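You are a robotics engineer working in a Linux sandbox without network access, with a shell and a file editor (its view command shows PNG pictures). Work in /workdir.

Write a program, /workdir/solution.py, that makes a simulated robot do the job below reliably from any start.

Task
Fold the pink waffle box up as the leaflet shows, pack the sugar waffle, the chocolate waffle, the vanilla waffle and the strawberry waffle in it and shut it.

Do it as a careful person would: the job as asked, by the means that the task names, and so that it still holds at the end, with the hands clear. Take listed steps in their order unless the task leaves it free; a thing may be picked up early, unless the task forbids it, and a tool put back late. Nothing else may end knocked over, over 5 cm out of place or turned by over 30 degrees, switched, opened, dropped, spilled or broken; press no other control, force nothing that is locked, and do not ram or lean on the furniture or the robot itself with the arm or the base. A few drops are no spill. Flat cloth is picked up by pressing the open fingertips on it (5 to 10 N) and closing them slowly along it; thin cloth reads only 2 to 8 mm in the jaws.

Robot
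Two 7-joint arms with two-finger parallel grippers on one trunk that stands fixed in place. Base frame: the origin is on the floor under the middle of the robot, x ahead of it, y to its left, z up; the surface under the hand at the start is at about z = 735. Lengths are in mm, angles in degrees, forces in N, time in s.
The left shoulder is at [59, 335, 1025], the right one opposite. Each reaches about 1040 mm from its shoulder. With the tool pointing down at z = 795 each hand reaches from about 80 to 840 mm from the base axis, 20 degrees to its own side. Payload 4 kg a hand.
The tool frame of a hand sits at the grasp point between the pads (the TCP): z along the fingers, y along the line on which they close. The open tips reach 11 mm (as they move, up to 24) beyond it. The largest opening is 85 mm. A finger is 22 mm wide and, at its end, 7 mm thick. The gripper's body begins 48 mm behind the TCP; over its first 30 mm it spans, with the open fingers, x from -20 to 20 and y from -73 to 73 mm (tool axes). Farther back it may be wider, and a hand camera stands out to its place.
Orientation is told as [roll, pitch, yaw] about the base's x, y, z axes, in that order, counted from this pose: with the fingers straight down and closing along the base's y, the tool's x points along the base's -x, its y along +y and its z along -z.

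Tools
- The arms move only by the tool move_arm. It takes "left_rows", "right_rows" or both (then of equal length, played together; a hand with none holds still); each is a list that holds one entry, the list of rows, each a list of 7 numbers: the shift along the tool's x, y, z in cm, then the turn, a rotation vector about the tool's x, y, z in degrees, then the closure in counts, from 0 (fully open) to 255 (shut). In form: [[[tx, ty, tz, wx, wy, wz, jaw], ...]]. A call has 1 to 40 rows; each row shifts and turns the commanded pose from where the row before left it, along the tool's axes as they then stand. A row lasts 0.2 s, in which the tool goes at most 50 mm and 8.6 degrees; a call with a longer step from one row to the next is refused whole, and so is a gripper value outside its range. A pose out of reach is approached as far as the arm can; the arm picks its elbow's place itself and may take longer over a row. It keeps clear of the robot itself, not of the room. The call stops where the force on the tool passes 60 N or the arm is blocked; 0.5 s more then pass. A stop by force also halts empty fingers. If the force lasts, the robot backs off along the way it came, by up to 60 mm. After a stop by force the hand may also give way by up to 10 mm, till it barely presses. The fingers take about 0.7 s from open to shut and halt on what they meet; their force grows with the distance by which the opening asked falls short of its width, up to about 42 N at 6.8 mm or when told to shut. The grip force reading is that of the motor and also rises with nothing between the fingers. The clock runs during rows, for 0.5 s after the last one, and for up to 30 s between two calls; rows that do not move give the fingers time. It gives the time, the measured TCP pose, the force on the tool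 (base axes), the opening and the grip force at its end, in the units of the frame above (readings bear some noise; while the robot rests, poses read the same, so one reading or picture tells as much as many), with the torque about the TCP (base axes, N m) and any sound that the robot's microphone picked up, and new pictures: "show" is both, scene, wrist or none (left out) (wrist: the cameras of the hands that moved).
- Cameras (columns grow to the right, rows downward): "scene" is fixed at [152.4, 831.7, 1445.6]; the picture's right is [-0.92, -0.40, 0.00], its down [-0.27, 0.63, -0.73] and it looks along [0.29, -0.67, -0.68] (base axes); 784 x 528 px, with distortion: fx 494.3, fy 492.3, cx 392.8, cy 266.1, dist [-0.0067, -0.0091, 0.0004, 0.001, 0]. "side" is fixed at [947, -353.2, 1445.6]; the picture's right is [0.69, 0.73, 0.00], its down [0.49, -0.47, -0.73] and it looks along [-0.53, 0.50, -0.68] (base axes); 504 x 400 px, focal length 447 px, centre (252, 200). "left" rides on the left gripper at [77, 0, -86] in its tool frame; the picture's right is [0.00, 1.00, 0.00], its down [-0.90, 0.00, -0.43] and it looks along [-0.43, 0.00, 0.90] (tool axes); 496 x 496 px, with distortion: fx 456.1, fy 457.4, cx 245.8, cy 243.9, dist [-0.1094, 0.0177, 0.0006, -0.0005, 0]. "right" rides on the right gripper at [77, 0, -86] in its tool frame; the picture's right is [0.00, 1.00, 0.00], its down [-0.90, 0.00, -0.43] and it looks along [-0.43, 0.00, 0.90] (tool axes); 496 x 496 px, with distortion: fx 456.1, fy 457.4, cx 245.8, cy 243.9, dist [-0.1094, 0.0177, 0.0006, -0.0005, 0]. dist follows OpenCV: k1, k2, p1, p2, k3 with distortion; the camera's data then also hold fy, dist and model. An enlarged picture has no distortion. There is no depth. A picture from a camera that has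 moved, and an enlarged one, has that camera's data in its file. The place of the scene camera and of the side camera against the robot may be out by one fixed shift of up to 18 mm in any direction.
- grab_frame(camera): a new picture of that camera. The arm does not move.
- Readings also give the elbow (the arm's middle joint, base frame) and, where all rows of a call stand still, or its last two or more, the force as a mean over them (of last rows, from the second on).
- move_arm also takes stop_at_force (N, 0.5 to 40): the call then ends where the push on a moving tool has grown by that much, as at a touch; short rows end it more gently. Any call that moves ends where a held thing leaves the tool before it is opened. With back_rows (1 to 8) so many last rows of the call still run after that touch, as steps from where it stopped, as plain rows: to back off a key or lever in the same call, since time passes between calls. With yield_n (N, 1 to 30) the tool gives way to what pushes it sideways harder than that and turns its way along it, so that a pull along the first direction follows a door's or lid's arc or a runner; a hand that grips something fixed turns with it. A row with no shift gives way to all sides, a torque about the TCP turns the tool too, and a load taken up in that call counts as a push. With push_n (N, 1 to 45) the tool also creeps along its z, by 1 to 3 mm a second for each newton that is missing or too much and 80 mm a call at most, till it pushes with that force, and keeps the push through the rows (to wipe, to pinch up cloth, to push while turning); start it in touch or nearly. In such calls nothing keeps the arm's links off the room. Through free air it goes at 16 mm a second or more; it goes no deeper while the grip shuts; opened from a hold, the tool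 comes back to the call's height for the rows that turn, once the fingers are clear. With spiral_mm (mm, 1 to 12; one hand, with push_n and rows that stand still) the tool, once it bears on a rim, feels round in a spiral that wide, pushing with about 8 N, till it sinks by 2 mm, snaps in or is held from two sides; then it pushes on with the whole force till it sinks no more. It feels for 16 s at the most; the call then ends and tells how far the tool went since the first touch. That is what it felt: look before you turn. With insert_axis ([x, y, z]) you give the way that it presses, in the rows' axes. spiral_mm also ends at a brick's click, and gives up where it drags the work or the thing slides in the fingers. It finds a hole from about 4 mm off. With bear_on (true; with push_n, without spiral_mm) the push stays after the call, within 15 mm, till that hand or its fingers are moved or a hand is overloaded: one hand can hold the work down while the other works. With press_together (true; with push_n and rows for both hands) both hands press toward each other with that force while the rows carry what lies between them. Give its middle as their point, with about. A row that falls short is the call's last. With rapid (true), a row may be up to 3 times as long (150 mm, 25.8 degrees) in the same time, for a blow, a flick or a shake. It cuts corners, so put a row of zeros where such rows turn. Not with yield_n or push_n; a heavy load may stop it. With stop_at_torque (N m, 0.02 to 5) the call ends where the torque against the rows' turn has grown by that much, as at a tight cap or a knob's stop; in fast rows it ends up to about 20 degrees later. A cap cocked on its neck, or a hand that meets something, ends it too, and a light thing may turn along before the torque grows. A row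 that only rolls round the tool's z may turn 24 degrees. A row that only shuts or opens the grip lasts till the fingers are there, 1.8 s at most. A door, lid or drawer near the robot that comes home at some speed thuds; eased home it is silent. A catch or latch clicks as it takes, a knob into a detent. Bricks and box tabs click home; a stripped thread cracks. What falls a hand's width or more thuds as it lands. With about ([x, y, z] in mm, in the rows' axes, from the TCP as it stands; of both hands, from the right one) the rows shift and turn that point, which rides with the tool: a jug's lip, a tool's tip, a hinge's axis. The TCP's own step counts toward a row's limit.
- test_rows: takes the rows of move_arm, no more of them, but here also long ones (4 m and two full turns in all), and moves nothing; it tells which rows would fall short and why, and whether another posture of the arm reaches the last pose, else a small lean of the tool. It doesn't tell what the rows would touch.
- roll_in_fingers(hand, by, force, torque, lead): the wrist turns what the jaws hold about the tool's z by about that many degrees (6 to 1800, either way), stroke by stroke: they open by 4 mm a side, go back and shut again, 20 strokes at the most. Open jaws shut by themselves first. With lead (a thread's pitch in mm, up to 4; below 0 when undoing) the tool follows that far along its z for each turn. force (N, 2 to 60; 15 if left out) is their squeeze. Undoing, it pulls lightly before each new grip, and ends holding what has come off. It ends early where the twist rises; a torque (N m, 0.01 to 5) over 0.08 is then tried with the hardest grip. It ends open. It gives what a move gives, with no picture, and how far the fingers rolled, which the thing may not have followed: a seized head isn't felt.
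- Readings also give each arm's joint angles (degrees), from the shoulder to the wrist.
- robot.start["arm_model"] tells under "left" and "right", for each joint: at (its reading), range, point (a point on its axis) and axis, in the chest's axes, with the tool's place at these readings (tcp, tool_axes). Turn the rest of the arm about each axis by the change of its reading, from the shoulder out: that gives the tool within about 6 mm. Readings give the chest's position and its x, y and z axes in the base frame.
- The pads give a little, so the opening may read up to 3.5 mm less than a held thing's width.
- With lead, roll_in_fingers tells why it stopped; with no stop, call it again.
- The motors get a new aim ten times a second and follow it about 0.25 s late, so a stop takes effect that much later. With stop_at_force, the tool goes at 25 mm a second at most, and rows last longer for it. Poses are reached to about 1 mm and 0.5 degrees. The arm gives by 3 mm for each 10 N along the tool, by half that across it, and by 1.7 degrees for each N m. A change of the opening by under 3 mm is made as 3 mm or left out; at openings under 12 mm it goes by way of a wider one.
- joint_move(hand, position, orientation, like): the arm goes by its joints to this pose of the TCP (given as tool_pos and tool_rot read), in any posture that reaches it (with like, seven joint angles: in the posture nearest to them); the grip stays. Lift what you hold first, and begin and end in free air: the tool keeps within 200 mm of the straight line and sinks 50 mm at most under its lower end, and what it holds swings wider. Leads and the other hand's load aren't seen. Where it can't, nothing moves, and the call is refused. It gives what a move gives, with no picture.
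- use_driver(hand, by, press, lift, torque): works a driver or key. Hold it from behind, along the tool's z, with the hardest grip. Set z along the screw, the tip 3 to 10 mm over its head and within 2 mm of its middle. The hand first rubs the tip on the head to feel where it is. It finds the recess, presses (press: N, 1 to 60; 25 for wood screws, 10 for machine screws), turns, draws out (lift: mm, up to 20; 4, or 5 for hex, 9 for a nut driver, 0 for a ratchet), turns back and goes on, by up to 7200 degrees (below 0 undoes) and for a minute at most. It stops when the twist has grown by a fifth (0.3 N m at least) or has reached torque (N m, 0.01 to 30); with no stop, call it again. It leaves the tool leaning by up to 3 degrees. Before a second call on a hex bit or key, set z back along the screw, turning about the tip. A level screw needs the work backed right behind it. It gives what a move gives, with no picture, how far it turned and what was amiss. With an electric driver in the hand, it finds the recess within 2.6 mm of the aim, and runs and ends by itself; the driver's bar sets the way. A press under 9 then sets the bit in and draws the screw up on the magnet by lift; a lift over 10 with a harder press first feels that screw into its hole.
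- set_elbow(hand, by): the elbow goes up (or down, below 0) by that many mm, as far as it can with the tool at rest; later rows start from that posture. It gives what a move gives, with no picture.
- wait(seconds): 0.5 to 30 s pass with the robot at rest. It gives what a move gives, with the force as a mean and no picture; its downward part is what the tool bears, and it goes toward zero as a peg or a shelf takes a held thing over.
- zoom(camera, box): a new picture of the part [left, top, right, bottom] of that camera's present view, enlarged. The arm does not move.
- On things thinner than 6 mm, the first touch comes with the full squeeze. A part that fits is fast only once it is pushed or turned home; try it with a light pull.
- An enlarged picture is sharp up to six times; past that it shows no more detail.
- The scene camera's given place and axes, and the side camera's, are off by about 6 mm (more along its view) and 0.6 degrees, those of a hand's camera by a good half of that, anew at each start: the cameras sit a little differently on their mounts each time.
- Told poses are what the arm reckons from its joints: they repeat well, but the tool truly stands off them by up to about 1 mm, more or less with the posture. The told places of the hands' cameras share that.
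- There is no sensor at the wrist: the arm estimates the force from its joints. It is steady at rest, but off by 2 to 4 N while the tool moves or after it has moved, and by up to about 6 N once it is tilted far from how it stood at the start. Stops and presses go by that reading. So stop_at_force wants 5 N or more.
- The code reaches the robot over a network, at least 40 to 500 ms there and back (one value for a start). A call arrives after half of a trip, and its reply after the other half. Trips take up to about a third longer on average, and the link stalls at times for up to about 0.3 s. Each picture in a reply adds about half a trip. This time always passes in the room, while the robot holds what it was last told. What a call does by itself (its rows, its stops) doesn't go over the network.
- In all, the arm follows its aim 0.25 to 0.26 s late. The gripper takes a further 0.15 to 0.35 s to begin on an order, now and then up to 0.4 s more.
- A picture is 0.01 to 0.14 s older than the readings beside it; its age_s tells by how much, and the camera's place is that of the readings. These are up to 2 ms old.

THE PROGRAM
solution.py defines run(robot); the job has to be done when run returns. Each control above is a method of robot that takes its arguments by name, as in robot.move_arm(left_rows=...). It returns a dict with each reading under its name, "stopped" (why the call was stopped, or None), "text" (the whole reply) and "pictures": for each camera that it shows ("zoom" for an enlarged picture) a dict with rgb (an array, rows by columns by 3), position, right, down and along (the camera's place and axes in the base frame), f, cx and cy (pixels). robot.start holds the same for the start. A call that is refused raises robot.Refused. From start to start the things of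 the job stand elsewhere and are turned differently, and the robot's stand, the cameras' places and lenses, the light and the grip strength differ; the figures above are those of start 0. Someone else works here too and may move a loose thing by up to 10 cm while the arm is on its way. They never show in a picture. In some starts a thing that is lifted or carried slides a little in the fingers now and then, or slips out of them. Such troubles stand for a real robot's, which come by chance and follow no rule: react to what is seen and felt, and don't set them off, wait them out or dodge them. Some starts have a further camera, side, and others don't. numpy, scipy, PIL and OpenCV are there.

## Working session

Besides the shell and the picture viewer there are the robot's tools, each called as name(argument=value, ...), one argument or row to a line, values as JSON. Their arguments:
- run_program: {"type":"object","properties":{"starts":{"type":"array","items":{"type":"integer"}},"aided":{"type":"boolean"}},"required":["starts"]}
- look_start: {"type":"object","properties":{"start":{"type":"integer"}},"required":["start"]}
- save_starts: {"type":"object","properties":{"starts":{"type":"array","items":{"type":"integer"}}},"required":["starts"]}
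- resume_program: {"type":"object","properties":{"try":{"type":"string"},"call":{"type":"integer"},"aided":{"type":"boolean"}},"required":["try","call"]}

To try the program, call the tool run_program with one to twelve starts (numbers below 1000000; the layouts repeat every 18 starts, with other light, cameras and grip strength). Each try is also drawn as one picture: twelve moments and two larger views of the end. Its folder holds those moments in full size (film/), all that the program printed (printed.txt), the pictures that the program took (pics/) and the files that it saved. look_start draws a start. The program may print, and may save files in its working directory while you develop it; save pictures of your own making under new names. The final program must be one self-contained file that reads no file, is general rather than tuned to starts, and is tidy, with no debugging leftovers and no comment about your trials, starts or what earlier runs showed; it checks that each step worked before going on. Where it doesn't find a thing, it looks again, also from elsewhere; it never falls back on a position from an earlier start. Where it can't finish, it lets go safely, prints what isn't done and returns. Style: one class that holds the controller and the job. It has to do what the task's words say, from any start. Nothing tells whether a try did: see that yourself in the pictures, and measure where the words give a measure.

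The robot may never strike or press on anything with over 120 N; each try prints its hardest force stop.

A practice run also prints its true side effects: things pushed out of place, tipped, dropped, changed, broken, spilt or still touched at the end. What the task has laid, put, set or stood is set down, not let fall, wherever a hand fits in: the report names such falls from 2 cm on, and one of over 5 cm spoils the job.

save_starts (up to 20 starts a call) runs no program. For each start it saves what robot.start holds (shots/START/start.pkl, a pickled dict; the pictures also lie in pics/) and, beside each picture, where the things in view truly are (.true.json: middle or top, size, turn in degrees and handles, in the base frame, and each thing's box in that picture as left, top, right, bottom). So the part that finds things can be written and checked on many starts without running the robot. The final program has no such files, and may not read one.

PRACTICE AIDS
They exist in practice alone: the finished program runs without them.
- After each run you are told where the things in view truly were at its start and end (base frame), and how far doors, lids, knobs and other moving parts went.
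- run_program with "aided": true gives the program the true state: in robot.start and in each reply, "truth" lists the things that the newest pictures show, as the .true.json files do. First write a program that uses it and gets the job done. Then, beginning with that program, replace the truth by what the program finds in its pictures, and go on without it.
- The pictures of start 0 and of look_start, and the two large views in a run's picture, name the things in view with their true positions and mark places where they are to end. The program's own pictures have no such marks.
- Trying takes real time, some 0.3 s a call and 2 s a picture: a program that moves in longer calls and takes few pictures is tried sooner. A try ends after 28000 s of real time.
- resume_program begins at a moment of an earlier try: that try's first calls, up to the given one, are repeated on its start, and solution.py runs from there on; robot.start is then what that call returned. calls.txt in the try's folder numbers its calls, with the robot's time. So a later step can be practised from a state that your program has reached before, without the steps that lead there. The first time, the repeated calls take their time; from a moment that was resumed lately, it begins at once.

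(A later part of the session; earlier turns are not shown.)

```bash
cd /workdir; cat src/d_fold.py src/e_lid.py
```

```text
    # ---------------------------------------------------------------- folding

    def flap_poses(self, hinge, outward, yaw, opening):
        """Gives a function for the poses of a hand that works on a flap with the sides of its two fingers.

        Its arguments: how far the fingers' near sides stand out from the crease, the height of their tips,
        by how much the first finger is higher than the second, and by how much it is nearer to the crease.
        """
        outward = turn(UP, self.box[2]) @ [*outward, 0.0]
        along = np.cross(UP, outward)
        span = opening + PAD_THICKNESS

        def pose(out, height, higher=0.0, nearer=0.0):
            axes = turn(outward, np.degrees(higher / span)) @ turn(UP, np.degrees(nearer / span)) @ self.axes(yaw)
            point = self.at(*hinge, height) + outward * (out + PAD_HALF_WIDTH)
            return point - tip_reach(opening) * axes[:, 2], axes

        return pose, outward

    def catch_edge(self, hand, pose, outward, length, opening, push=9.0, height=70.0):
        """Gets the fingers' sides behind the edge of a flap that lies flat on the table.

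        One finger bears on the edge and lifts it by friction; then the other, still down on the table,
        takes the edge over well above its tip. Gives the table's height, the edge's distance from the
        crease, and the rows of that handover.
        """
        lead = 5.0
        self.travel(hand, *pose(length + 10, 5.0, -0.8, lead), opening, height)
        free = self.force(hand)
        self.move(hand, [pose(length + 10, -5.0, -0.8, lead)], step=2.5, stop_at_force=6.0)
        floor = self.pose(hand)[0][2] - pose(length + 10, 0.0, -0.8, lead)[0][2] - 0.4
        out = length + lead / 2 - push * GIVE_SIDEWAYS
        self.move(hand, [pose(length + 8, floor, -0.8, lead), pose(out, floor, -0.8, lead)], step=2.5)
        for _ in range(2):
            missing = push - (self.force(hand) - free) @ outward
            if abs(missing) < 2.0:
                break
            out -= np.clip(missing * GIVE_SIDEWAYS, -4, 4)
            self.move(hand, [pose(out, floor, -0.8, lead)], step=2.5)
        way = [pose(out - 0.4 * t, floor + 3.5 * t, -0.8 + 7 * t, lead) for t in np.linspace(0.25, 1, 4)]
        way += [pose(out - 0.4, floor + 3.5, 6.2, lead * t) for t in np.linspace(0.5, -1, 4)]
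        way += [pose(out - 1.0 - 0.5 * t, floor + 3.5 + 2.5 * t, 6.2 * (1 - t), -lead) for t in np.linspace(0.33, 1, 3)]
        return floor, out - lead / 2 + push * GIVE_SIDEWAYS, way

    def fold_flap(self, hand, hinge, outward, length, angle, yaw, opening=70.0, dwell=7.0):
        """Folds a flat flap over to this angle and keeps it there till the crease has set."""
        pose, outward = self.flap_poses(hinge, outward, yaw, opening)
        floor, edge, way = self.catch_edge(hand, pose, outward, length, opening)
        overlap = 9.0
        for a in np.arange(25.0, 86.0, 6.0):
            squeeze = np.interp(a, [25, 45, 85], [6.5, 5.0, 1.0])
            way.append(pose(length * cos(a) + (edge - length) - squeeze, floor + length * sin(a) - overlap))
        radius = length - overlap - 2
        over = [pose(radius * cos(a) + (edge - length) - 1.0 * sin(a), floor + 1 + radius * sin(a) + 0.5 * cos(a))
                for a in np.linspace(92, angle, 2 + int((angle - 92) / 8))]
        self.move(hand, way + over)
        self.rest(dwell)
        self.move(hand, over[::-2] + [pose(18.0, floor + radius), pose(18.0, floor + length + 12)])

    def fold_ear(self, hand, side, end, axes):
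        """Swings an ear inward with one finger, while the other backs its side wall from outside."""
        angle = 146.0

        def pose(a, opening, gap=0.0):
            pushing = min(1.0, a / 90.0)
            inward = 40 * sin(a) - (gap + 10.0) * (1 - pushing) - PAD_THICKNESS * (a <= 90) * pushing
            along = 40 * cos(a) + PAD_HALF_WIDTH * pushing
            middle = self.at(side * (HALF_X - inward + opening / 2), end * (EAR_Y + along), 17.0)
            return (*self.tip_at(middle, axes, opening), opening)

        def backed(a):
            return max(40 * sin(a) + 2.0, 16.0)

        self.travel(hand, *pose(0.0, 22.0, 14.0), height=70.0)
        way = [pose(a, 22.0) for a in (0.0, 15.0, 30.0)] + [pose(30.0, opening) for opening in (29.0, 36.0, 43.0, 50.0, 50.0)]
        way += [pose(a, 50.0) for a in np.linspace(45, 105, 5)]
        way += [pose(a, backed(a) + 6 * (angle - a) / (angle - 105)) for a in np.linspace(105, angle, 5)[1:]]
        self.move(hand, way)
        self.rest(4.5)
        self.move(hand, [pose(120.0, 50.0), pose(100.0, 50.0), pose(80.0, 50.0), pose(62.0, 50.0)])

    def raise_front(self, hand):
        """Lifts the front wall, with the rim and the inner wall that hang on it, off the table and stands it up."""
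        length, opening = WALL + RIM + INNER, 60.0
        pose, outward = self.flap_poses((0, -HALF_Y), (0, -1), -90.0, opening)
        floor, edge, way = self.catch_edge(hand, pose, outward, length, opening, push=7.0)
        for a in np.arange(11.0, 88.0, 4.0):
            radius = np.interp(a, [10, 30], [length - 1, length - 3])
            squeeze = np.interp(a, [10, 45, 85], [5.0, 4.0, 1.0])
            overlap = np.interp(a, [10, 50, 85], [9.0, 11.0, 18.0])
            way.append(pose(radius * cos(a) + (edge - length) - squeeze, floor + radius * sin(a) - overlap))
        self.move(hand, way)
        self.rest(2.0)
        self.move(hand, [pose(40.0, 70.0), pose(100.0, 55.0), pose(115.0, 55.0)], step=20.0)

    def roll_front(self, hand):
        """Rolls the inner wall over the ears with one finger, while the other backs the front wall, and pinches it home."""
        axes = self.axes(0, -8)

        def pose(inner, height, opening):
            return (*self.tip_at(self.at(0, inner - opening / 2, height), axes, opening), opening)

        self.move(hand, [pose(-190.0, 55.0, 40.0)])
        way = [pose(-150.0, 62.0, 40.0), pose(-118.0, 74.0, 40.0)]
        way += [pose(-83 + 38 * cos(a) - PAD_THICKNESS, 51 + 33 * sin(a), 40.0) for a in np.linspace(95, 0, 9)]
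        self.move(hand, way, step=12.0)
        self.move(hand, [pose(-49.0, 42.0, 38.0), pose(-49.0, 9.0, 38.0)], step=5.0)
        pinch = [pose(-HALF_Y - CARD / 2 + opening, 9.0, opening) for opening in np.linspace(34, 4, 7)]
        self.move(hand, pinch + [pose(-80.5, 9.0, 4.0)] * 4)
        self.move(hand, [pose(-68.0, 10.0, 30.0)] * 3 + [pose(-68.0, 80.0, 30.0)])

    def lock_front(self, hand):
        """Presses the rim down, so that the inner wall's tabs click into their slots."""
        over = self.tip_at(self.at(0, -HALF_Y + RIM / 2, WALL + 13), self.axes(0), 0.0)
        self.travel(hand, *over, 0.0, height=70.0)
        self.move(hand, [over] * 3)
        self.shift(hand, -16.0 * UP, step=3.0, stop_at_force=12.0)
        self.shift(hand, 25.0 * UP)

    def make_wall(self, side):
        self.hold(RIGHT, -70 if side > 0 else 30, 0, self.axes(-90, 0, -20), against=(0 if side > 0 else 3, 0))
        self.fold_flap(LEFT, (side * HALF_X, 0), (side, 0), WALL, 140.0, 0.0)

    def make_ears(self, end):
        """Swings in those of the two ears at this end of the box that are not yet in."""
        if end > 0:
            self.hold(RIGHT, 0, -35, self.axes(-90, 0, -20), push=20.0)
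        else:
            self.hold(LEFT, 0, 88, self.axes(0, 10), push=20.0)
        for side, name in ((1, "far"), (-1, "near")):
            if end > 0 and self.angles[name + " back ear"] < 60.0:
                self.fold_ear(LEFT, side, end, self.axes(90))
            if end < 0 and self.angles[name + " front ear"] < 60.0:
                self.fold_ear(RIGHT, side, end, self.axes(-90, 0, -12 if side > 0 else 0))

    def make_front(self):
        self.hold(LEFT, 0, 88, self.axes(0, 10))
        self.raise_front(RIGHT)
        self.roll_front(RIGHT)
        self.lock_front(RIGHT)

    def make_wing(self, side):
        middle = LID_Y + 95.0
        self.hold(RIGHT, -62 if side > 0 else 25, middle - 10, self.axes(-90, 0, -25), against=(0 if side > 0 else 3, 0))
        self.fold_flap(LEFT, (side * LID_HALF_X, middle), (side, 0), WING, 155.0, 0.0, opening=55.0)

    def make_flap(self):
        """Creases the lid's flap only so far that it still springs against the front wall, which keeps the lid shut."""
        self.hold(RIGHT, 0, 195, self.axes(-90, 0, -28), against=(0, 3))
        self.fold_flap(LEFT, (0, LID_Y + LID), (0, 1), FLAP, 103.0, 270.0)

    def raise_back(self):
        """Takes the lid by a wing, close to the back wall, and swings it upright, which creases that wall."""
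        self.hold(RIGHT, -22, 5, self.axes(-90, 0, -38), push=22.0)
        axes = self.axes(90, 0, 50)
        place = self.at(LID_HALF_X, LID_Y + 27, 14) - tip_reach(0.0) * axes[:, 2]
        hinge = self.at(0, HALF_Y, CARD / 2)

        def pose(angle, back=0.0):
            swing = turn(self.along(1, 0, 0), angle)
            return hinge + swing @ (place - back * axes[:, 2] - hinge), swing @ axes

        self.travel(LEFT, *pose(0.0, 60.0), 30.0, height=70.0)
        self.move(LEFT, [pose(0.0), (*pose(0.0), 0.0)] + [pose(0.0)] * 4)
        self.move(LEFT, [pose(a) for a in np.linspace(5, 90, 18)])
        self.rest(8.0)
        self.move(LEFT, [pose(a) for a in np.linspace(85, 50, 6)] + [(*pose(50.0), 30.0)] * 4 + [pose(50.0, 70.0)])

    def lid_pusher(self, angle, gap=0.0):
        """The pose in which the left hand's front finger holds the lid at this angle to the table.

        Up to 90 degrees the back wall swings with the lid. Toward the end the finger comes straight down,
        and the hand's other finger passes behind the back wall, with this gap.
        """
        lean, opening = 33.0, 76.0
        axes = self.axes(180, 0, lean)
        wall, reach = min(angle, 90.0), opening * cos(lean) - 1.0 - gap
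        radius = min(140.0, reach / max(-cos(angle), 1e-6))
        contact = np.array([HALF_Y + WALL * cos(wall) + radius * cos(angle) + sin(angle),
                            CARD / 2 + WALL * sin(wall) + radius * sin(angle) - cos(angle)])
        corner = opening / 2 + PAD_THICKNESS * (angle < 180.0 - lean)
        middle = contact + corner * np.array([cos(lean), -sin(lean)])
        return self.at(0, *middle) - tip_reach(opening) * axes[:, 2], axes, opening

    def flap_pusher(self, lid, slope, radius=28.0):
        """The pose in which the right hand's fingertips hold the flap at this slope, with the lid this far open."""
        lean = 28.0
        axes = self.axes(-90, 0, -lean)
        root = np.array([HALF_Y - LID * cos(lid), CARD / 2 + WALL + LID * sin(lid)])
        contact = root - radius * np.array([cos(slope), sin(slope)]) - [1.0, 0.0]
        middle = contact - PAD_HALF_WIDTH * np.array([cos(lean), sin(lean)])
        return self.at(0, *middle) - tip_reach(FULL_OPENING) * axes[:, 2], axes

    def shut_lid(self):
        """Brings the lid over, tucks its flap in behind the front wall and presses it home."""
        self.hold(RIGHT, 0, -HALF_Y + 1.0, self.axes(-90, 0, -28), push=12.0, level=WALL - 1, height=90.0)
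        place, axes, opening = self.lid_pusher(22.0)
        self.travel(LEFT, place + self.along(0, 50, 0), axes, opening, height=190.0)
        self.move(LEFT, [self.lid_pusher(a, 4.0) for a in np.arange(22.0, 123.0, 4.0)])
        self.lift_off(RIGHT)
        self.move(RIGHT, [self.flap_pusher(24.0, 10.0, 75.0)])
        self.move(LEFT, [self.lid_pusher(a, 4.0) for a in np.arange(126.0, 157.0, 3.0)] + [self.lid_pusher(156.0)])
        self.move(RIGHT, [self.flap_pusher(24.0, slope) for slope in np.arange(10.0, 91.0, 5.0)] + [self.flap_pusher(22.0, 88.0, 27.0)])
        for lid, radius in ((20.0, 30.0), (16.0, 30.0), (13.0, 24.0), (10.0, 16.0)):
            self.move(LEFT, [self.lid_pusher(180.0 - lid)])
            self.move(RIGHT, [self.flap_pusher(lid, 88.0, radius)])
        self.shift(RIGHT, self.along(0, -70, 30))
        self.move(LEFT, [self.lid_pusher(a) for a in np.arange(172.0, 186.0, 2.0)], stop_at_force=12.0)
        self.rest(6.0)
        self.shift(LEFT, self.along(0, 10, 20), step=5.0)
```

```bash
cd /workdir; cat src/f_pack.py src/g_job.py src/dev.py
```

```text
    # ---------------------------------------------------------------- packing

    def look_down(self, point, height=190.0):
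        """A view from the right hand's camera, straight down on a point."""
        self.travel(RIGHT, np.array([point[0], point[1] - 30.0, TABLE + height]), attitude(-90, 0, -25), FULL_OPENING)
        return self.take(RIGHT)[0]

    def seek_waffle(self, flavour, places):
        """Looks at these places, then all round the tray, till it finds a waffle; gives its pose and its top's height."""
        around = [self.tray[:2] + offset for offset in ((0, 0), (0, 180), (0, -150), (120, 0), (-80, 0))]
        for place in list(places) + around + [self.box[:2]]:
            view = self.look_down(place, 230.0)
            for pose, kind in self.find_waffles(view, place):
                if kind == flavour:
                    self.locate_neighbours([view])
                    on_tray = np.all(np.abs(within(self.tray, placed(pose, [[0, 0, 0]])[0])[:2]) < TRAY[:2])
                    return pose, WAFFLE[2] + (4.0 if on_tray else CARD if self.in_box(pose, 0.0) else 0.0)
        raise RuntimeError(f"the {flavour} waffle is not to be found")

    def in_box(self, pose, size=1.0):
        """Whether a waffle's corners, or with size 0 its middle, lie within the walls."""
        corners = within(self.box, placed(pose, grid([-1, 1], [-1, 1], [0]) * WAFFLE * size))
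        return bool(np.all(np.abs(corners[:, :2]) < (HALF_X, HALF_Y)))

    def waffle_near(self, flavour, pose, top):
        """The pose of that waffle as the right hand's camera shows it now, or None."""
        found = self.find_waffles(self.take(RIGHT)[0], pose, top, reach=90.0)
        return next((pose for pose, kind in found if kind == flavour), None)

    def pick(self, flavour, pose, top):
        """Takes a waffle by its long sides, with a light grip, and lifts it."""
        def grasp(tips):
            return self.tip_at(np.array([*pose[:2], TABLE + tips]), attitude(-45 + wrap(pose[2] + 45, 180)), 50.0)

        self.travel(RIGHT, *grasp(top + 45.0), 68.0, height=70.0)
        pose = self.waffle_near(flavour, pose, top)
        if pose is None:
            raise RuntimeError(f"the {flavour} waffle is not where it was")
        depth = top - (5.5 if self.in_box(pose, 0.0) else 10.0)
        self.move(RIGHT, [grasp(top + 20.0), grasp(top + 8.0)])
        if not self.move(RIGHT, [grasp(depth)], step=4.0, stop_at_force=8.0):
            raise RuntimeError(f"the fingers met something at the {flavour} waffle")
        self.move(RIGHT, [(*grasp(depth), 47.5)])
        self.rest(0.5)
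        self.carrying = True
        self.shift(RIGHT, (70.0 - depth) * UP, step=20.0)
        return top - depth

    def lay(self, flavour, bite):
        """Carries the waffle over its bed, sees how it sits in the fingers by now, and sets it down."""
        x, y, tips = BEDS[flavour]
        for _ in range(2):
            before = self.box
            self.travel(RIGHT, *self.tip_at(self.at(x, y, 70.0), self.axes(0), 50.0), height=70.0)
            self.locate_box(self.take())
            if np.linalg.norm(self.box - before) < 6.0:
                break
        pose = self.waffle_near(flavour, self.at(x, y, 0), 70.0 + bite)
        if pose is None:
            raise RuntimeError(f"the {flavour} waffle is not in the fingers")
        swing = wrap(self.box[2] - pose[2], 180.0)
        place, axes = self.aim[RIGHT]
        place = self.at(x, y, 0) + turn(UP, swing) @ (place - [*pose[:2], TABLE])
        axes = turn(UP, swing) @ axes
        lowest = max(tips, CARD + WAFFLE[2] - bite)
        self.move(RIGHT, [(place, axes), (place + (lowest + 25.0 - 70.0) * UP, axes)], step=20.0)
        self.move(RIGHT, [(place + (lowest - 70.0) * UP, axes)], step=4.0, stop_at_force=8.0)
        self.move(RIGHT, [(*self.aim[RIGHT], 58.0)])
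        self.carrying = False
        self.shift(RIGHT, 70.0 * UP)

    def packed(self):
        """The flavours of the waffles that lie in their beds."""
        view = self.look_down(self.at(0, 0, 0))
        return {flavour for pose, flavour in self.find_waffles(view, self.box, CARD + WAFFLE[2], reach=130.0)
                if self.in_box(pose) and np.linalg.norm(pose[:2] - self.at(*BEDS[flavour])[:2]) < 15.0}

    def pack(self, flavour):
        """Puts one waffle in the box; if it slips or is moved, finds it again."""
        places = []
        for _ in range(5):
            try:
                self.lay(flavour, self.pick(flavour, *self.seek_waffle(flavour, places)))
                if flavour in self.packed():
                    return
            except RuntimeError as trouble:
                print(f"Trying again: {trouble}.")
                self.let_go()
            places = [self.aim[RIGHT][0][:2]]
            self.check()
        raise RuntimeError(f"the {flavour} waffle did not get into the box")

    def pack_all(self):
        for flavour in BEDS:
            self.pack(flavour)

    # ---------------------------------------------------------------- room

    def clearance(self, points):
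        """For each set of points: the least distance to the leaflet's face and to the tray with its waffles."""
        leaflet, tray = within(self.leaflet, points), np.abs(within(self.tray, points))
        gaps = np.maximum(LEAFLET_SLOPE * leaflet[..., 2] - leaflet[..., 0], np.abs(leaflet[..., 1]) - LEAFLET_HALF_WIDTH - 25.0)
        return np.minimum(gaps, np.max(tray - TRAY - (6.0, 6.0, 18.0), -1)).min(-1)

    def margin(self, step, poses):
        """For each pose of the box: the room that the box and the hands have to spare in this step."""
        margin = self.clearance(placed(poses, self.box_points()))
        for hand, x, y, z, yaw, lean, opening in STATIONS[step]:
            axes = attitude(yaw, 0.0, lean)
            tcp = np.array([x, y, z]) - tip_reach(opening) * axes[:, 2]
            shoulder = self.kinematics(hand, self.joints(hand))[2][1]
            reach = np.linalg.norm(placed(poses, [tcp - WRIST_TO_TCP * axes[:, 2]])[:, 0] - shoulder, axis=1)
            room = self.clearance(placed(poses, tcp + hand_corners(opening) @ axes.T))
            margin = np.min([margin, room, reach - SHORTEST_REACH, LONGEST_REACH - reach], 0)
        return margin

    def best_place(self, step):
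        """A pose for the box that suits this step and as many of the next ones as may be, and has a free way to it."""
        stage, ideal = next(stage for stage in STAGES if step in stage[0])
        poses = np.add(ideal, grid(steps(60.0, 4.0), steps(160.0, 8.0), steps(12.0, 3.0)))
        margins = np.minimum.accumulate([self.margin(name, poses) for name in stage[stage.index(step):]])
        served = np.sum(margins > 3.0, 0)
        worth = 100.0 * served + np.minimum(margins[np.maximum(served - 1, 0), np.arange(len(poses))], 20.0)
        worth -= np.abs(poses - ideal) @ (0.1, 0.05, 0.7)
        points = self.box_points()
        least = min(self.clearance(placed(self.box, points)), 5.0) - 2.0
        for pose in poses[np.argsort(-worth)[:500]]:
            if self.clearance(placed(np.linspace(self.box, pose, 8), points)).min() > least:
                return pose
        raise RuntimeError(f"there is no room for the {step}")

    def make_room(self, step):
        """Slides the box to a better place if this step can't be done well where it lies."""
        walls = [side for side, name in ((1, "far wall"), (-1, "near wall")) if self.angles[name] > 60.0]
        ideal = next(ideal for stage, ideal in STAGES if step in stage)
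        for _ in range(2):
            suits = self.margin(step, self.box[None])[0] > 0.0 and abs(self.box[2]) < 15.0 and self.box[0] > ideal[0] - 40.0
            if suits or not walls:
                return
            goal = self.best_place(step)
            if np.linalg.norm(goal - self.box) < 6.0:
                return
            self.travel(RIGHT, np.array([goal[0] - 20.0, min(goal[1], self.box[1]) - 160.0, TABLE + 190.0]), attitude(-90, 0, -25))
            self.drag(LEFT, goal, walls[0])
            self.check()

    # ---------------------------------------------------------------- the job

    def let_go(self):
        """Frees both hands from whatever they do; a waffle that is still held is set down first."""
        if self.carrying and self.reading["right_width"] > 48.2:
            self.shift(RIGHT, (TABLE + 10.0 + tip_reach(50.0) - self.aim[RIGHT][0][2]) * UP, step=5.0, stop_at_force=8.0)
        self.carrying = False
        for hand in (LEFT, RIGHT):
            if hand in self.relief:
                self.lift_off(hand)
            self.aim[hand] = self.pose(hand)
            self.move(hand, [(*self.aim[hand], min(FULL_OPENING, self.reading[hand + "_width"] + 12.0))])
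            self.shift(hand, max(0.0, TABLE + 110.0 - self.aim[hand][0][2]) * UP)

    def stand_back(self):
        """Takes the hands off the box, to where their cameras look down on its body and on its lid."""
        for hand in list(self.relief):
            self.lift_off(hand)
        ways = [(RIGHT, self.at(0, -40, 235), self.axes(-90, 0, -25)), (LEFT, self.at(20, 230, 250), self.axes(0, -25))]
        for hand, *pose in ways:
            self.travel(hand, *pose, FULL_OPENING)

    def check(self, expected=()):
        """Looks at the box; tells whether these creases stand within their ranges (least, usual, most)."""
        expected = dict(expected)
        self.angles.update({crease: usual for crease, (_, usual, _) in expected.items()})
        for _ in range(3):
            before = self.box
            self.stand_back()
            views = self.take()
            if self.locate_box(views, list(expected)) and np.linalg.norm(self.box - before) < 60.0:
                self.locate_neighbours(views)
                return all(least <= self.angles[crease] <= most for crease, (least, _, most) in expected.items())
        raise RuntimeError("the box is not to be made out")

    def survey(self):
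        """Finds the blank, the tray and the leaflet, and trues the cameras on the blank's outline."""
        views = [make_view(*item) for item in self.robot.start["pictures"].items()]
        for attempt in range(3):
            self.box, _ = self.search(views, "pink", self.patch(views, "pink", 300.0), 130.0, 180.0, self.box_points(), step=18.0)
            self.fit_box(views, reaches=(25.0, 12.0))
            spots = [(RIGHT, np.array([380.0, -200.0 - 60.0 * attempt, TABLE + 360.0]), 0.0)]
            spots += [(LEFT, self.at(x, y, 320), yaw) for x, y, yaw in ((0, 90, 0), (0, 160, 90), (40, 200, 180), (0, 70, 270))]
            for hand, place, yaw in spots:
                self.travel(hand, place, attitude(yaw), height=300.0)
                views += self.take(hand)
            self.travel(LEFT, self.at(20, 230, 250), self.axes(0, -25), height=250.0)
            self.travel(RIGHT, self.at(-20, -170, 250), attitude(45.0), height=250.0)
            views += self.take(RIGHT)
            self.stand_back()
            views += self.take()
            self.fit_box(views, cameras=list(self.mounts), reaches=(25.0, 12.0, 6.0, 3.0))
            self.locate_neighbours(views)
            if max(map(self.on_table_colour, views)) < 0.08 and self.tray is not None and self.leaflet is not None:
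                return
            self.mounts = {camera: np.zeros(6) for camera in self.mounts}
            self.tray = self.leaflet = None
            views = self.take()
        raise RuntimeError("the blank, the tray and the leaflet were not all found")

    def fold(self, step, action, expected):
        """Does a step till the box shows its result."""
        for _ in range(3):
            self.make_room(step)
            try:
                action()
            except RuntimeError as trouble:
                print(f"Trying again: {trouble}.")
                self.let_go()
            if self.check(expected):
                return
        raise RuntimeError(f"the {step} would not fold")

    def plan(self):
        """The steps of the job: their names, what does them, and the angles at which they leave their creases."""
        square, ear, wing, rolled = (78.0, 88.0, 110.0), (55.0, 88.0, 130.0), (80.0, 90.0, 110.0), (60.0, 90.0, 120.0)
        walls = [("far wall", lambda: self.make_wall(1), {"far wall": square}),
                 ("near wall", lambda: self.make_wall(-1), {"near wall": square})]
        if self.margin("far wall", self.box[None]) < min(0.0, self.margin("near wall", self.box[None])):
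            walls.reverse()
        return walls + [
            ("back ears", lambda: self.make_ears(1), {"far back ear": ear, "near back ear": ear}),
            ("front ears", lambda: self.make_ears(-1), {"far front ear": ear, "near front ear": ear}),
            ("front wall", self.make_front, {"front wall": (82.0, 90.0, 98.0), "rim": rolled, "inner wall": rolled}),
            ("far wing", lambda: self.make_wing(1), {"far wing": wing}),
            ("near wing", lambda: self.make_wing(-1), {"near wing": wing}),
            ("flap", self.make_flap, {"flap": (45.0, 60.0, 100.0)}),
            ("back wall", self.raise_back, {"back wall": (25.0, 38.0, 70.0)}),
            ("packing", self.pack_all, {}),
            ("lid", self.shut_lid, {"back wall": (80.0, 88.0, 98.0), "lid": (84.0, 93.0, 105.0), "flap": rolled}),
        ]

# ======================================================================== development only
import json, pickle, base64, time, traceback, builtins
np.set_printoptions(precision=1, suppress=True, linewidth=220)
PIV = {'right side': (106.3, 0), 'left side': (-106.3, 0), 'back wall': (0, 85.5), 'front wall': (0, -85.5)}
TRUE = {'far wall': 'right side', 'near wall': 'left side', 'far front ear': 'right front ear', 'far back ear': 'right back ear', 'near front ear': 'left front ear',
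        'near back ear': 'left back ear', 'rim': 'wall top', 'far wing': 'right lid wing', 'near wing': 'left lid wing', 'flap': 'lid flap'}
def log(*a):
    with open('log.txt', 'a') as f: builtins.print(*a, file=f)
def print(*a):
    builtins.print(*a); log('PRINT', *a)
def segd(a, b, c, d):
    t = np.linspace(0, 1, 25)[:, None]; return np.linalg.norm((a + t * (b - a))[:, None] - (c + t * (d - c))[None], axis=2).min()
class Spy:
    def __init__(s, robot):
        s.r = robot; s.start = dict(robot.start); s.Refused = robot.Refused; s.job = None; s.n = 0; s.truth = {}; s.note(robot.start)
    def note(s, r):
        for x in r.get('truth') or []: s.truth[x['name'].replace('pink waffle box ', '')] = dict(x, n=s.n)
    def __getattr__(s, name):
        f = getattr(s.r, name)
        def call(**k):
            r = f(**k); s.n += 1; j = s.job; s.note(r)
            open('texts.txt', 'a').write(f'### {s.n} {name}\n' + r['text'] + '\n')
            if name in ('move_arm', 'joint_move', 'set_elbow'):
                ch = []
                for h in (LEFT, RIGHT):
                    tcp, ax, pts, _ = j.kinematics(h, np.array(r[h + '_joint angles'])); ch.append([pts[1], pts[3], pts[5], tcp - 100 * ax[:, 2]])
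                gap = min(segd(*ch[0][a:a + 2], *ch[1][b:b + 2]) for a in range(3) for b in range(3))
                for h in (LEFT, RIGHT):
                    if h + '_rows' in k or k.get('hand') == h:
                        Rb = turn(UP, j.box[2]); p = np.array(r[h + '_tool_pos'])
                        R = Rotation.from_euler('xyz', r[h + '_tool_rot'], degrees=True).as_matrix() @ TOOL_DOWN
                        tip = Rb.T @ (p + tip_reach(min(85, r[h + '_width'])) * R[:, 2] - j.at(0, 0, 0))
                        log(f"#{s.n} {r['clock']:.0f}s {h[0]} tip", tip, 'lag', Rb.T @ (j.aim[h][0] - p), 'att', np.round(attitude_of(Rb.T @ R)).astype(int), 'F', Rb.T @ r[h + '_wrist_force'], f"w{r[h + '_width']} g{r[h + '_gripper_force']}", 'q', np.round(r[h + '_joint angles']).astype(int), f'gap{gap:.0f}', ('STOP ' + r['stopped'][:90] if 'as much as' not in r['stopped'] else 'touch') if r['stopped'] else '')
            if name not in ('grab_frame', 'zoom'):
                for l in r['text'].split('\n'):
                    if l.split(':')[0] not in r and ('allow a turn' not in l or 'out of reach' in l) and 'as much as' not in l or 'out of reach' in l: log('     >', l[:300])
            if r.get('heard'): log('     HEARD', r['heard'])
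            return r
        return call
class Dev(WaffleBoxJob):
    def true_box(s):
        T = s.robot.truth; b = T.get('pink waffle box')
        if not b: return None
        A = [(0, 0)]; P = [b['centre'][:2]]
        for k, v in PIV.items():
            if k in T and T[k]['n'] > b['n'] - 4: A.append(v); P.append(T[k]['pivot'][:2])
        A = np.array(A, float); P = np.array(P, float)
        f = lambda x: np.r_[(A @ turn(UP, x[2])[:2, :2].T + x[:2] - P).ravel(), x[2] - b['yaw']]
        return least_squares(f, [*b['centre'][:2], b['yaw']]).x
    def true_angles(s):
        T = s.robot.truth
        return {k: T[TRUE.get(k, k)]['now'] for k in PANELS if TRUE.get(k, k) in T and T[TRUE.get(k, k)]['n'] > s.robot.n - 5}
    def take(s, *cams):
        views = super().take(*cams); s.shots += 1
        pickle.dump(dict(views=[dict(camera=v['camera'], lens=v['lens'], position=v['position'], axes=v['axes'], png=cv2.imencode('.png', v['rgb'])[1]) for v in views], truth=s.robot.truth, true_box=s.true_box(), true_angles=s.true_angles(), box=s.box, angles=dict(s.angles), mounts=dict(s.mounts), n=s.robot.n, step=s.now), open(f'shot_{s.robot.n:04d}.pkl', 'wb'))
        return views
    def fit_box(s, *a, **k):
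        s.agree = super().fit_box(*a, **k); return s.agree
    def locate_box(s, views, creases=()):
        t0 = time.process_time(); ok = super().locate_box(views, creases); t = s.true_box(); A = s.true_angles(); sh = lambda k: ''.join(w[0] for w in k.split()) + (k[-3] if ' w' in k else '') if ' ' in k else k
        log(f'== #{s.robot.n} {s.now} ok={ok} box', s.box, 'err', None if t is None else s.box - t, f'len {s.agree:.0f} wood', np.array([100 * s.on_table_colour(v) for v in views]).astype(int), ' '.join(f'{sh(k)}={s.angles[k]:.0f}/{A.get(k, "?")}' for k in PANELS if k in creases or abs(s.angles[k] - A.get(k, s.angles[k])) > 5), f'cpu{time.process_time() - t0:.1f}')
        return ok
    def locate_neighbours(s, views):
        old = s.tray, s.leaflet; super().locate_neighbours(views); T = s.robot.truth
        for k, a, b in (('waffle tray', old[0], s.tray), ('waffle box leaflet', old[1], s.leaflet)):
            t = T.get(k); t = t and (t['centre'][:2], t['yaw'])
            if a is not b or t != s.last.get(k): log('   ', k, b, 'true', t)
            s.last[k] = t
    def find_waffles(s, view, *a, **k):
        found = super().find_waffles(view, *a, **k); T = s.robot.truth
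        log('   waffles', *[f"{fl[:4]} {p} " + (f"err {np.r_[p[:2] - T[fl + ' waffle']['centre'][:2], wrap(p[2] - T[fl + ' waffle']['yaw'], 180)]}" if fl + ' waffle' in T else '') for p, fl in found])
        return found
    def drag(s, hand, goal, side):
        log('DRAG', s.box, '->', goal); super().drag(hand, goal, side)
    def make_room(s, step):
        super().make_room(step); log('STEP', step, 'box', s.box, 'margin', s.margin(step, s.box[None]))
    def mark(s, name):
        st = {k: v for k, v in s.__dict__.items() if k not in ('robot', 'reading')}
        pickle.dump(dict(state=st, n=s.robot.n, reading={k: v for k, v in s.reading.items() if k not in ('pictures', 'truth', 'scene', 'side', 'left', 'right')}), open(f'mark_{name.replace(" ", "_")}.pkl', 'wb'))
        log(f'@@ MARK {name} call {s.robot.n} clock {s.reading["clock"]}')
def run(robot):
    saved = pickle.loads(base64.b64decode(STATE)) if STATE else None
    spy = Spy(robot)
    if saved: spy.start = {'pictures': {}, 'arm_model': saved['state']['arms'], **saved['reading'], **spy.start}; spy.n = saved['n']
    j = Dev(spy); spy.job = j; j.done = []; j.shots = 0; j.now = 'survey'; j.last = {}
    if saved: j.__dict__.update(saved['state'])
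    try:
        script(j)
    except RuntimeError as e:
        print('TROUBLE', e)
    except Exception:
        print(traceback.format_exc())
def whole(j, until=None):
    if not j.done:
        j.survey(); j.done.append('survey'); j.locate_box(j.take()); log('MOUNTS', {k: np.round(v, 2).tolist() for k, v in j.mounts.items()}); j.mark('survey')
    for step in j.plan():
        if step[0] not in j.done:
            j.now = step[0]; j.fold(*step); j.done.append(step[0]); j.mark(step[0])
            if step[0] == until: return
    print('ALL DONE, clicks', j.clicks)
```

```bash
cd /workdir; cat off.py fake.py lay.py t5.py; ls runs/030_start9 | head -50; nproc; free -g
```

```text
import pickle, glob, numpy as np
txt=''.join(open(p).read() for p in sorted(glob.glob('/workdir/src/[a-z]_*.py')) if 'z_run' not in p)
exec(txt)
np.set_printoptions(precision=1, suppress=True, linewidth=220)
class Fake:
    def __init__(s,k): s.start=pickle.load(open(f'/workdir/shots/{k}/start.pkl','rb'))
def job(k): return WaffleBoxJob(Fake(k))
def chain(j,h,q):
    tcp,ax,pts,d=j.kinematics(h,np.array(q,float)); return np.array([pts[1],pts[3],pts[5],tcp-100*ax[:,2],tcp])
def segd(a,b,c,d):
    t=np.linspace(0,1,41)[:,None]; P=a+t*(b-a); Q=c+t*(d-c); return np.linalg.norm(P[:,None]-Q[None],axis=2).min()
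def table(j,ql,qr):
    L=chain(j,LEFT,ql); R=chain(j,RIGHT,qr)
    return np.array([[segd(L[i],L[i+1],R[k],R[k+1]) for k in range(4)] for i in range(4)]),L,R
def shot(path):
    d=pickle.load(open(path,'rb')); V=[]
    for v in d['views']:
        K=v['lens']; rgb=cv2.imdecode(v['png'],1)
        V.append(make_view(v['camera'],dict(rgb=rgb,f=K[0,0],fy=K[1,1],cx=K[0,2],cy=K[1,2],position=v['position'],right=v['axes'][0],down=v['axes'][1],along=v['axes'][2])))
    d['V']=V; return d
def restore(j,d):
    j.box=d['box'].copy(); j.angles=dict(d['angles']); j.mounts={k:v.copy() for k,v in d['mounts'].items()}
def draw(j,v,reach=3.):
    im=v['rgb'][...,::-1].copy(); m=j.box_mask(v); cs,_=cv2.findContours(m,cv2.RETR_LIST,cv2.CHAIN_APPROX_NONE); cv2.drawContours(im,cs,-1,(0,255,0),1)
    for p in j.outline_matches(v,reach)[3]: cv2.circle(im,tuple(np.round(p).astype(int)),1,(255,0,0),-1)
    return im
def tile(ims,n=4,size=(496,496)):
    ims=[cv2.copyMakeBorder(i[:size[1],:size[0]],0,max(0,size[1]-i.shape[0]),0,max(0,size[0]-i.shape[1]),0) for i in ims]
    while len(ims)%n: ims.append(0*ims[0])
    return np.vstack([np.hstack(ims[i:i+n]) for i in range(0,len(ims),n)])
# dry run against a kinematic stand-in: catches typos before a real try
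import sys,pickle,os,numpy as np,json
k=int(sys.argv[1]); src=open('/workdir/solution.py').read(); os.makedirs('/tmp/fake',exist_ok=True); os.chdir('/tmp/fake'); os.system('rm -f /tmp/fake/*')
G={}; exec(compile(src,'solution.py','exec'),G)
class R:
    Refused=KeyError
    def __init__(s):
        s.start=pickle.load(open(f'/workdir/shots/{k}/start.pkl','rb')); s.r={a:b for a,b in s.start.items() if a not in('pictures','arm_model')}; s.r['text']=''
    def move_arm(s,**kw):
        from scipy.spatial.transform import Rotation as Ro
        s.r=dict(s.r)
        for h in('left','right'):
            if h+'_rows' in kw:
                rows=kw[h+'_rows'][0]; assert 1<=len(rows)<=40
                p=np.array(s.r[h+'_tool_pos']); A=Ro.from_euler('xyz',s.r[h+'_tool_rot'],degrees=True).as_matrix()@G['TOOL_DOWN']
                for w in rows:
                    assert np.linalg.norm(w[:3])<=5 and np.linalg.norm(w[3:6])<=8.6 and 0<=w[6]<=255,w
                    p=p+A@w[:3]*10; A=A@Ro.from_rotvec(w[3:6],degrees=True).as_matrix()
                s.r[h+'_tool_pos']=list(p); s.r[h+'_tool_rot']=list(Ro.from_matrix(A@G['TOOL_DOWN']).as_euler('xyz',degrees=True)); s.r[h+'_wrist_force']=[0,0,kw.get('push_n',0)]
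                s.r['clock']+=.2*len(rows)+.7
        json.dumps(kw); return s.r
    def wait(s,seconds): assert .5<=seconds<=30; s.r['clock']+=seconds; return s.r
    def grab_frame(s,camera): return dict(s.r,pictures={camera:s.start['pictures'][camera]})
J=G['WaffleBoxJob']; real=J.locate_box
def lb(s,v,c=()):
    a=dict(s.angles); b=s.box
    if not hasattr(s,'once') and c: s.once=1; real(s,v,c)
    s.angles=a; s.box=b; return True
J.locate_box=lb; J.packed=lambda s:set(G['BEDS']); J.waffle_near=lambda s,f,p,t:np.array([p[0],p[1],s.box[2]])
r=R(); G['run'](r); print('clock',r.r['clock'])
import json,glob,pickle,numpy as np
def truth(k):
    T={}
    for f in glob.glob(f'shots/{k}/pics/*.true.json'):
        for t in json.load(open(f))['things']: T[t['name']]=t
    return T
if __name__=='__main__':
  for k in range(18):
    T=truth(k); s=pickle.load(open(f'shots/{k}/start.pkl','rb'))
    f=lambda n:(T[n]['centre'][:2]+[T[n]['yaw']]) if n in T else None
    print(k,'box',f('pink waffle box'),T['pink waffle box']['foot_top_z'],'tray',f('waffle tray'),'leaf',f('waffle box leaflet'),list(s['pictures']),np.round(s['pictures']['scene']['position']).astype(int),[n for n in T if 'waffle' not in n])
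from off import *
import collections
res=collections.defaultdict(list); percam=collections.defaultdict(list)
for k in (9,14,17,6):
    j=job(k); D=[shot(f) for f in sorted(glob.glob(f'runs/030_start{k}/shot_*.pkl'))]
    D=[d for d in D if d['step']=='survey']; restore(j,D[-1]); V=[v for d in D for v in d['V']]
    for v in V:
        pan,pts,nor,pix=j.outline_matches(v,4.)
        sh=j.seen(v,placed(j.box,folded(j.angles,pan,pts))); r=np.sum((pix-to_pixels(v,sh))*nor,1); sc=v['lens'][0,0]/sh[:,2]
        percam[k,v['camera']]+=list(r)
        if v['camera'] in('left','right'):
            for p,q,x in zip(pan,pts,r/sc):
                o=list(PANELS.values())[p][3]; e=np.argmin([abs(np.cross(b-a,q[:2]-a))/np.linalg.norm(b-a) for a,b in zip(o,np.roll(o,-1,0))])
                res[list(PANELS)[p],e].append(x)
    if k==9: cv2.imwrite('view/a.png',tile([draw(j,v) for v in V[:8]]))
for k,v in percam.items(): print(k,len(v),f'{np.median(v):.2f} {np.std(v):.2f}')
for k,v in sorted(res.items()): print(k,len(v),f'{np.median(v):.2f} {np.std(v):.2f}',end=' | ')
calls.txt
film.png
log.txt
mark_far_wall.pkl
mark_survey.pkl
printed.txt
shot_0002.pkl
shot_0004.pkl
shot_0006.pkl
shot_0008.pkl
shot_0010.pkl
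shot_0013.pkl
shot_0019.pkl
shot_0023.pkl
shot_0030.pkl
shot_0044.pkl
solution.py
texts.txt
2
               total        used        free      shared  buff/cache   available
Mem:               3           0           3           0           0           3
Swap:              0           0           0
```

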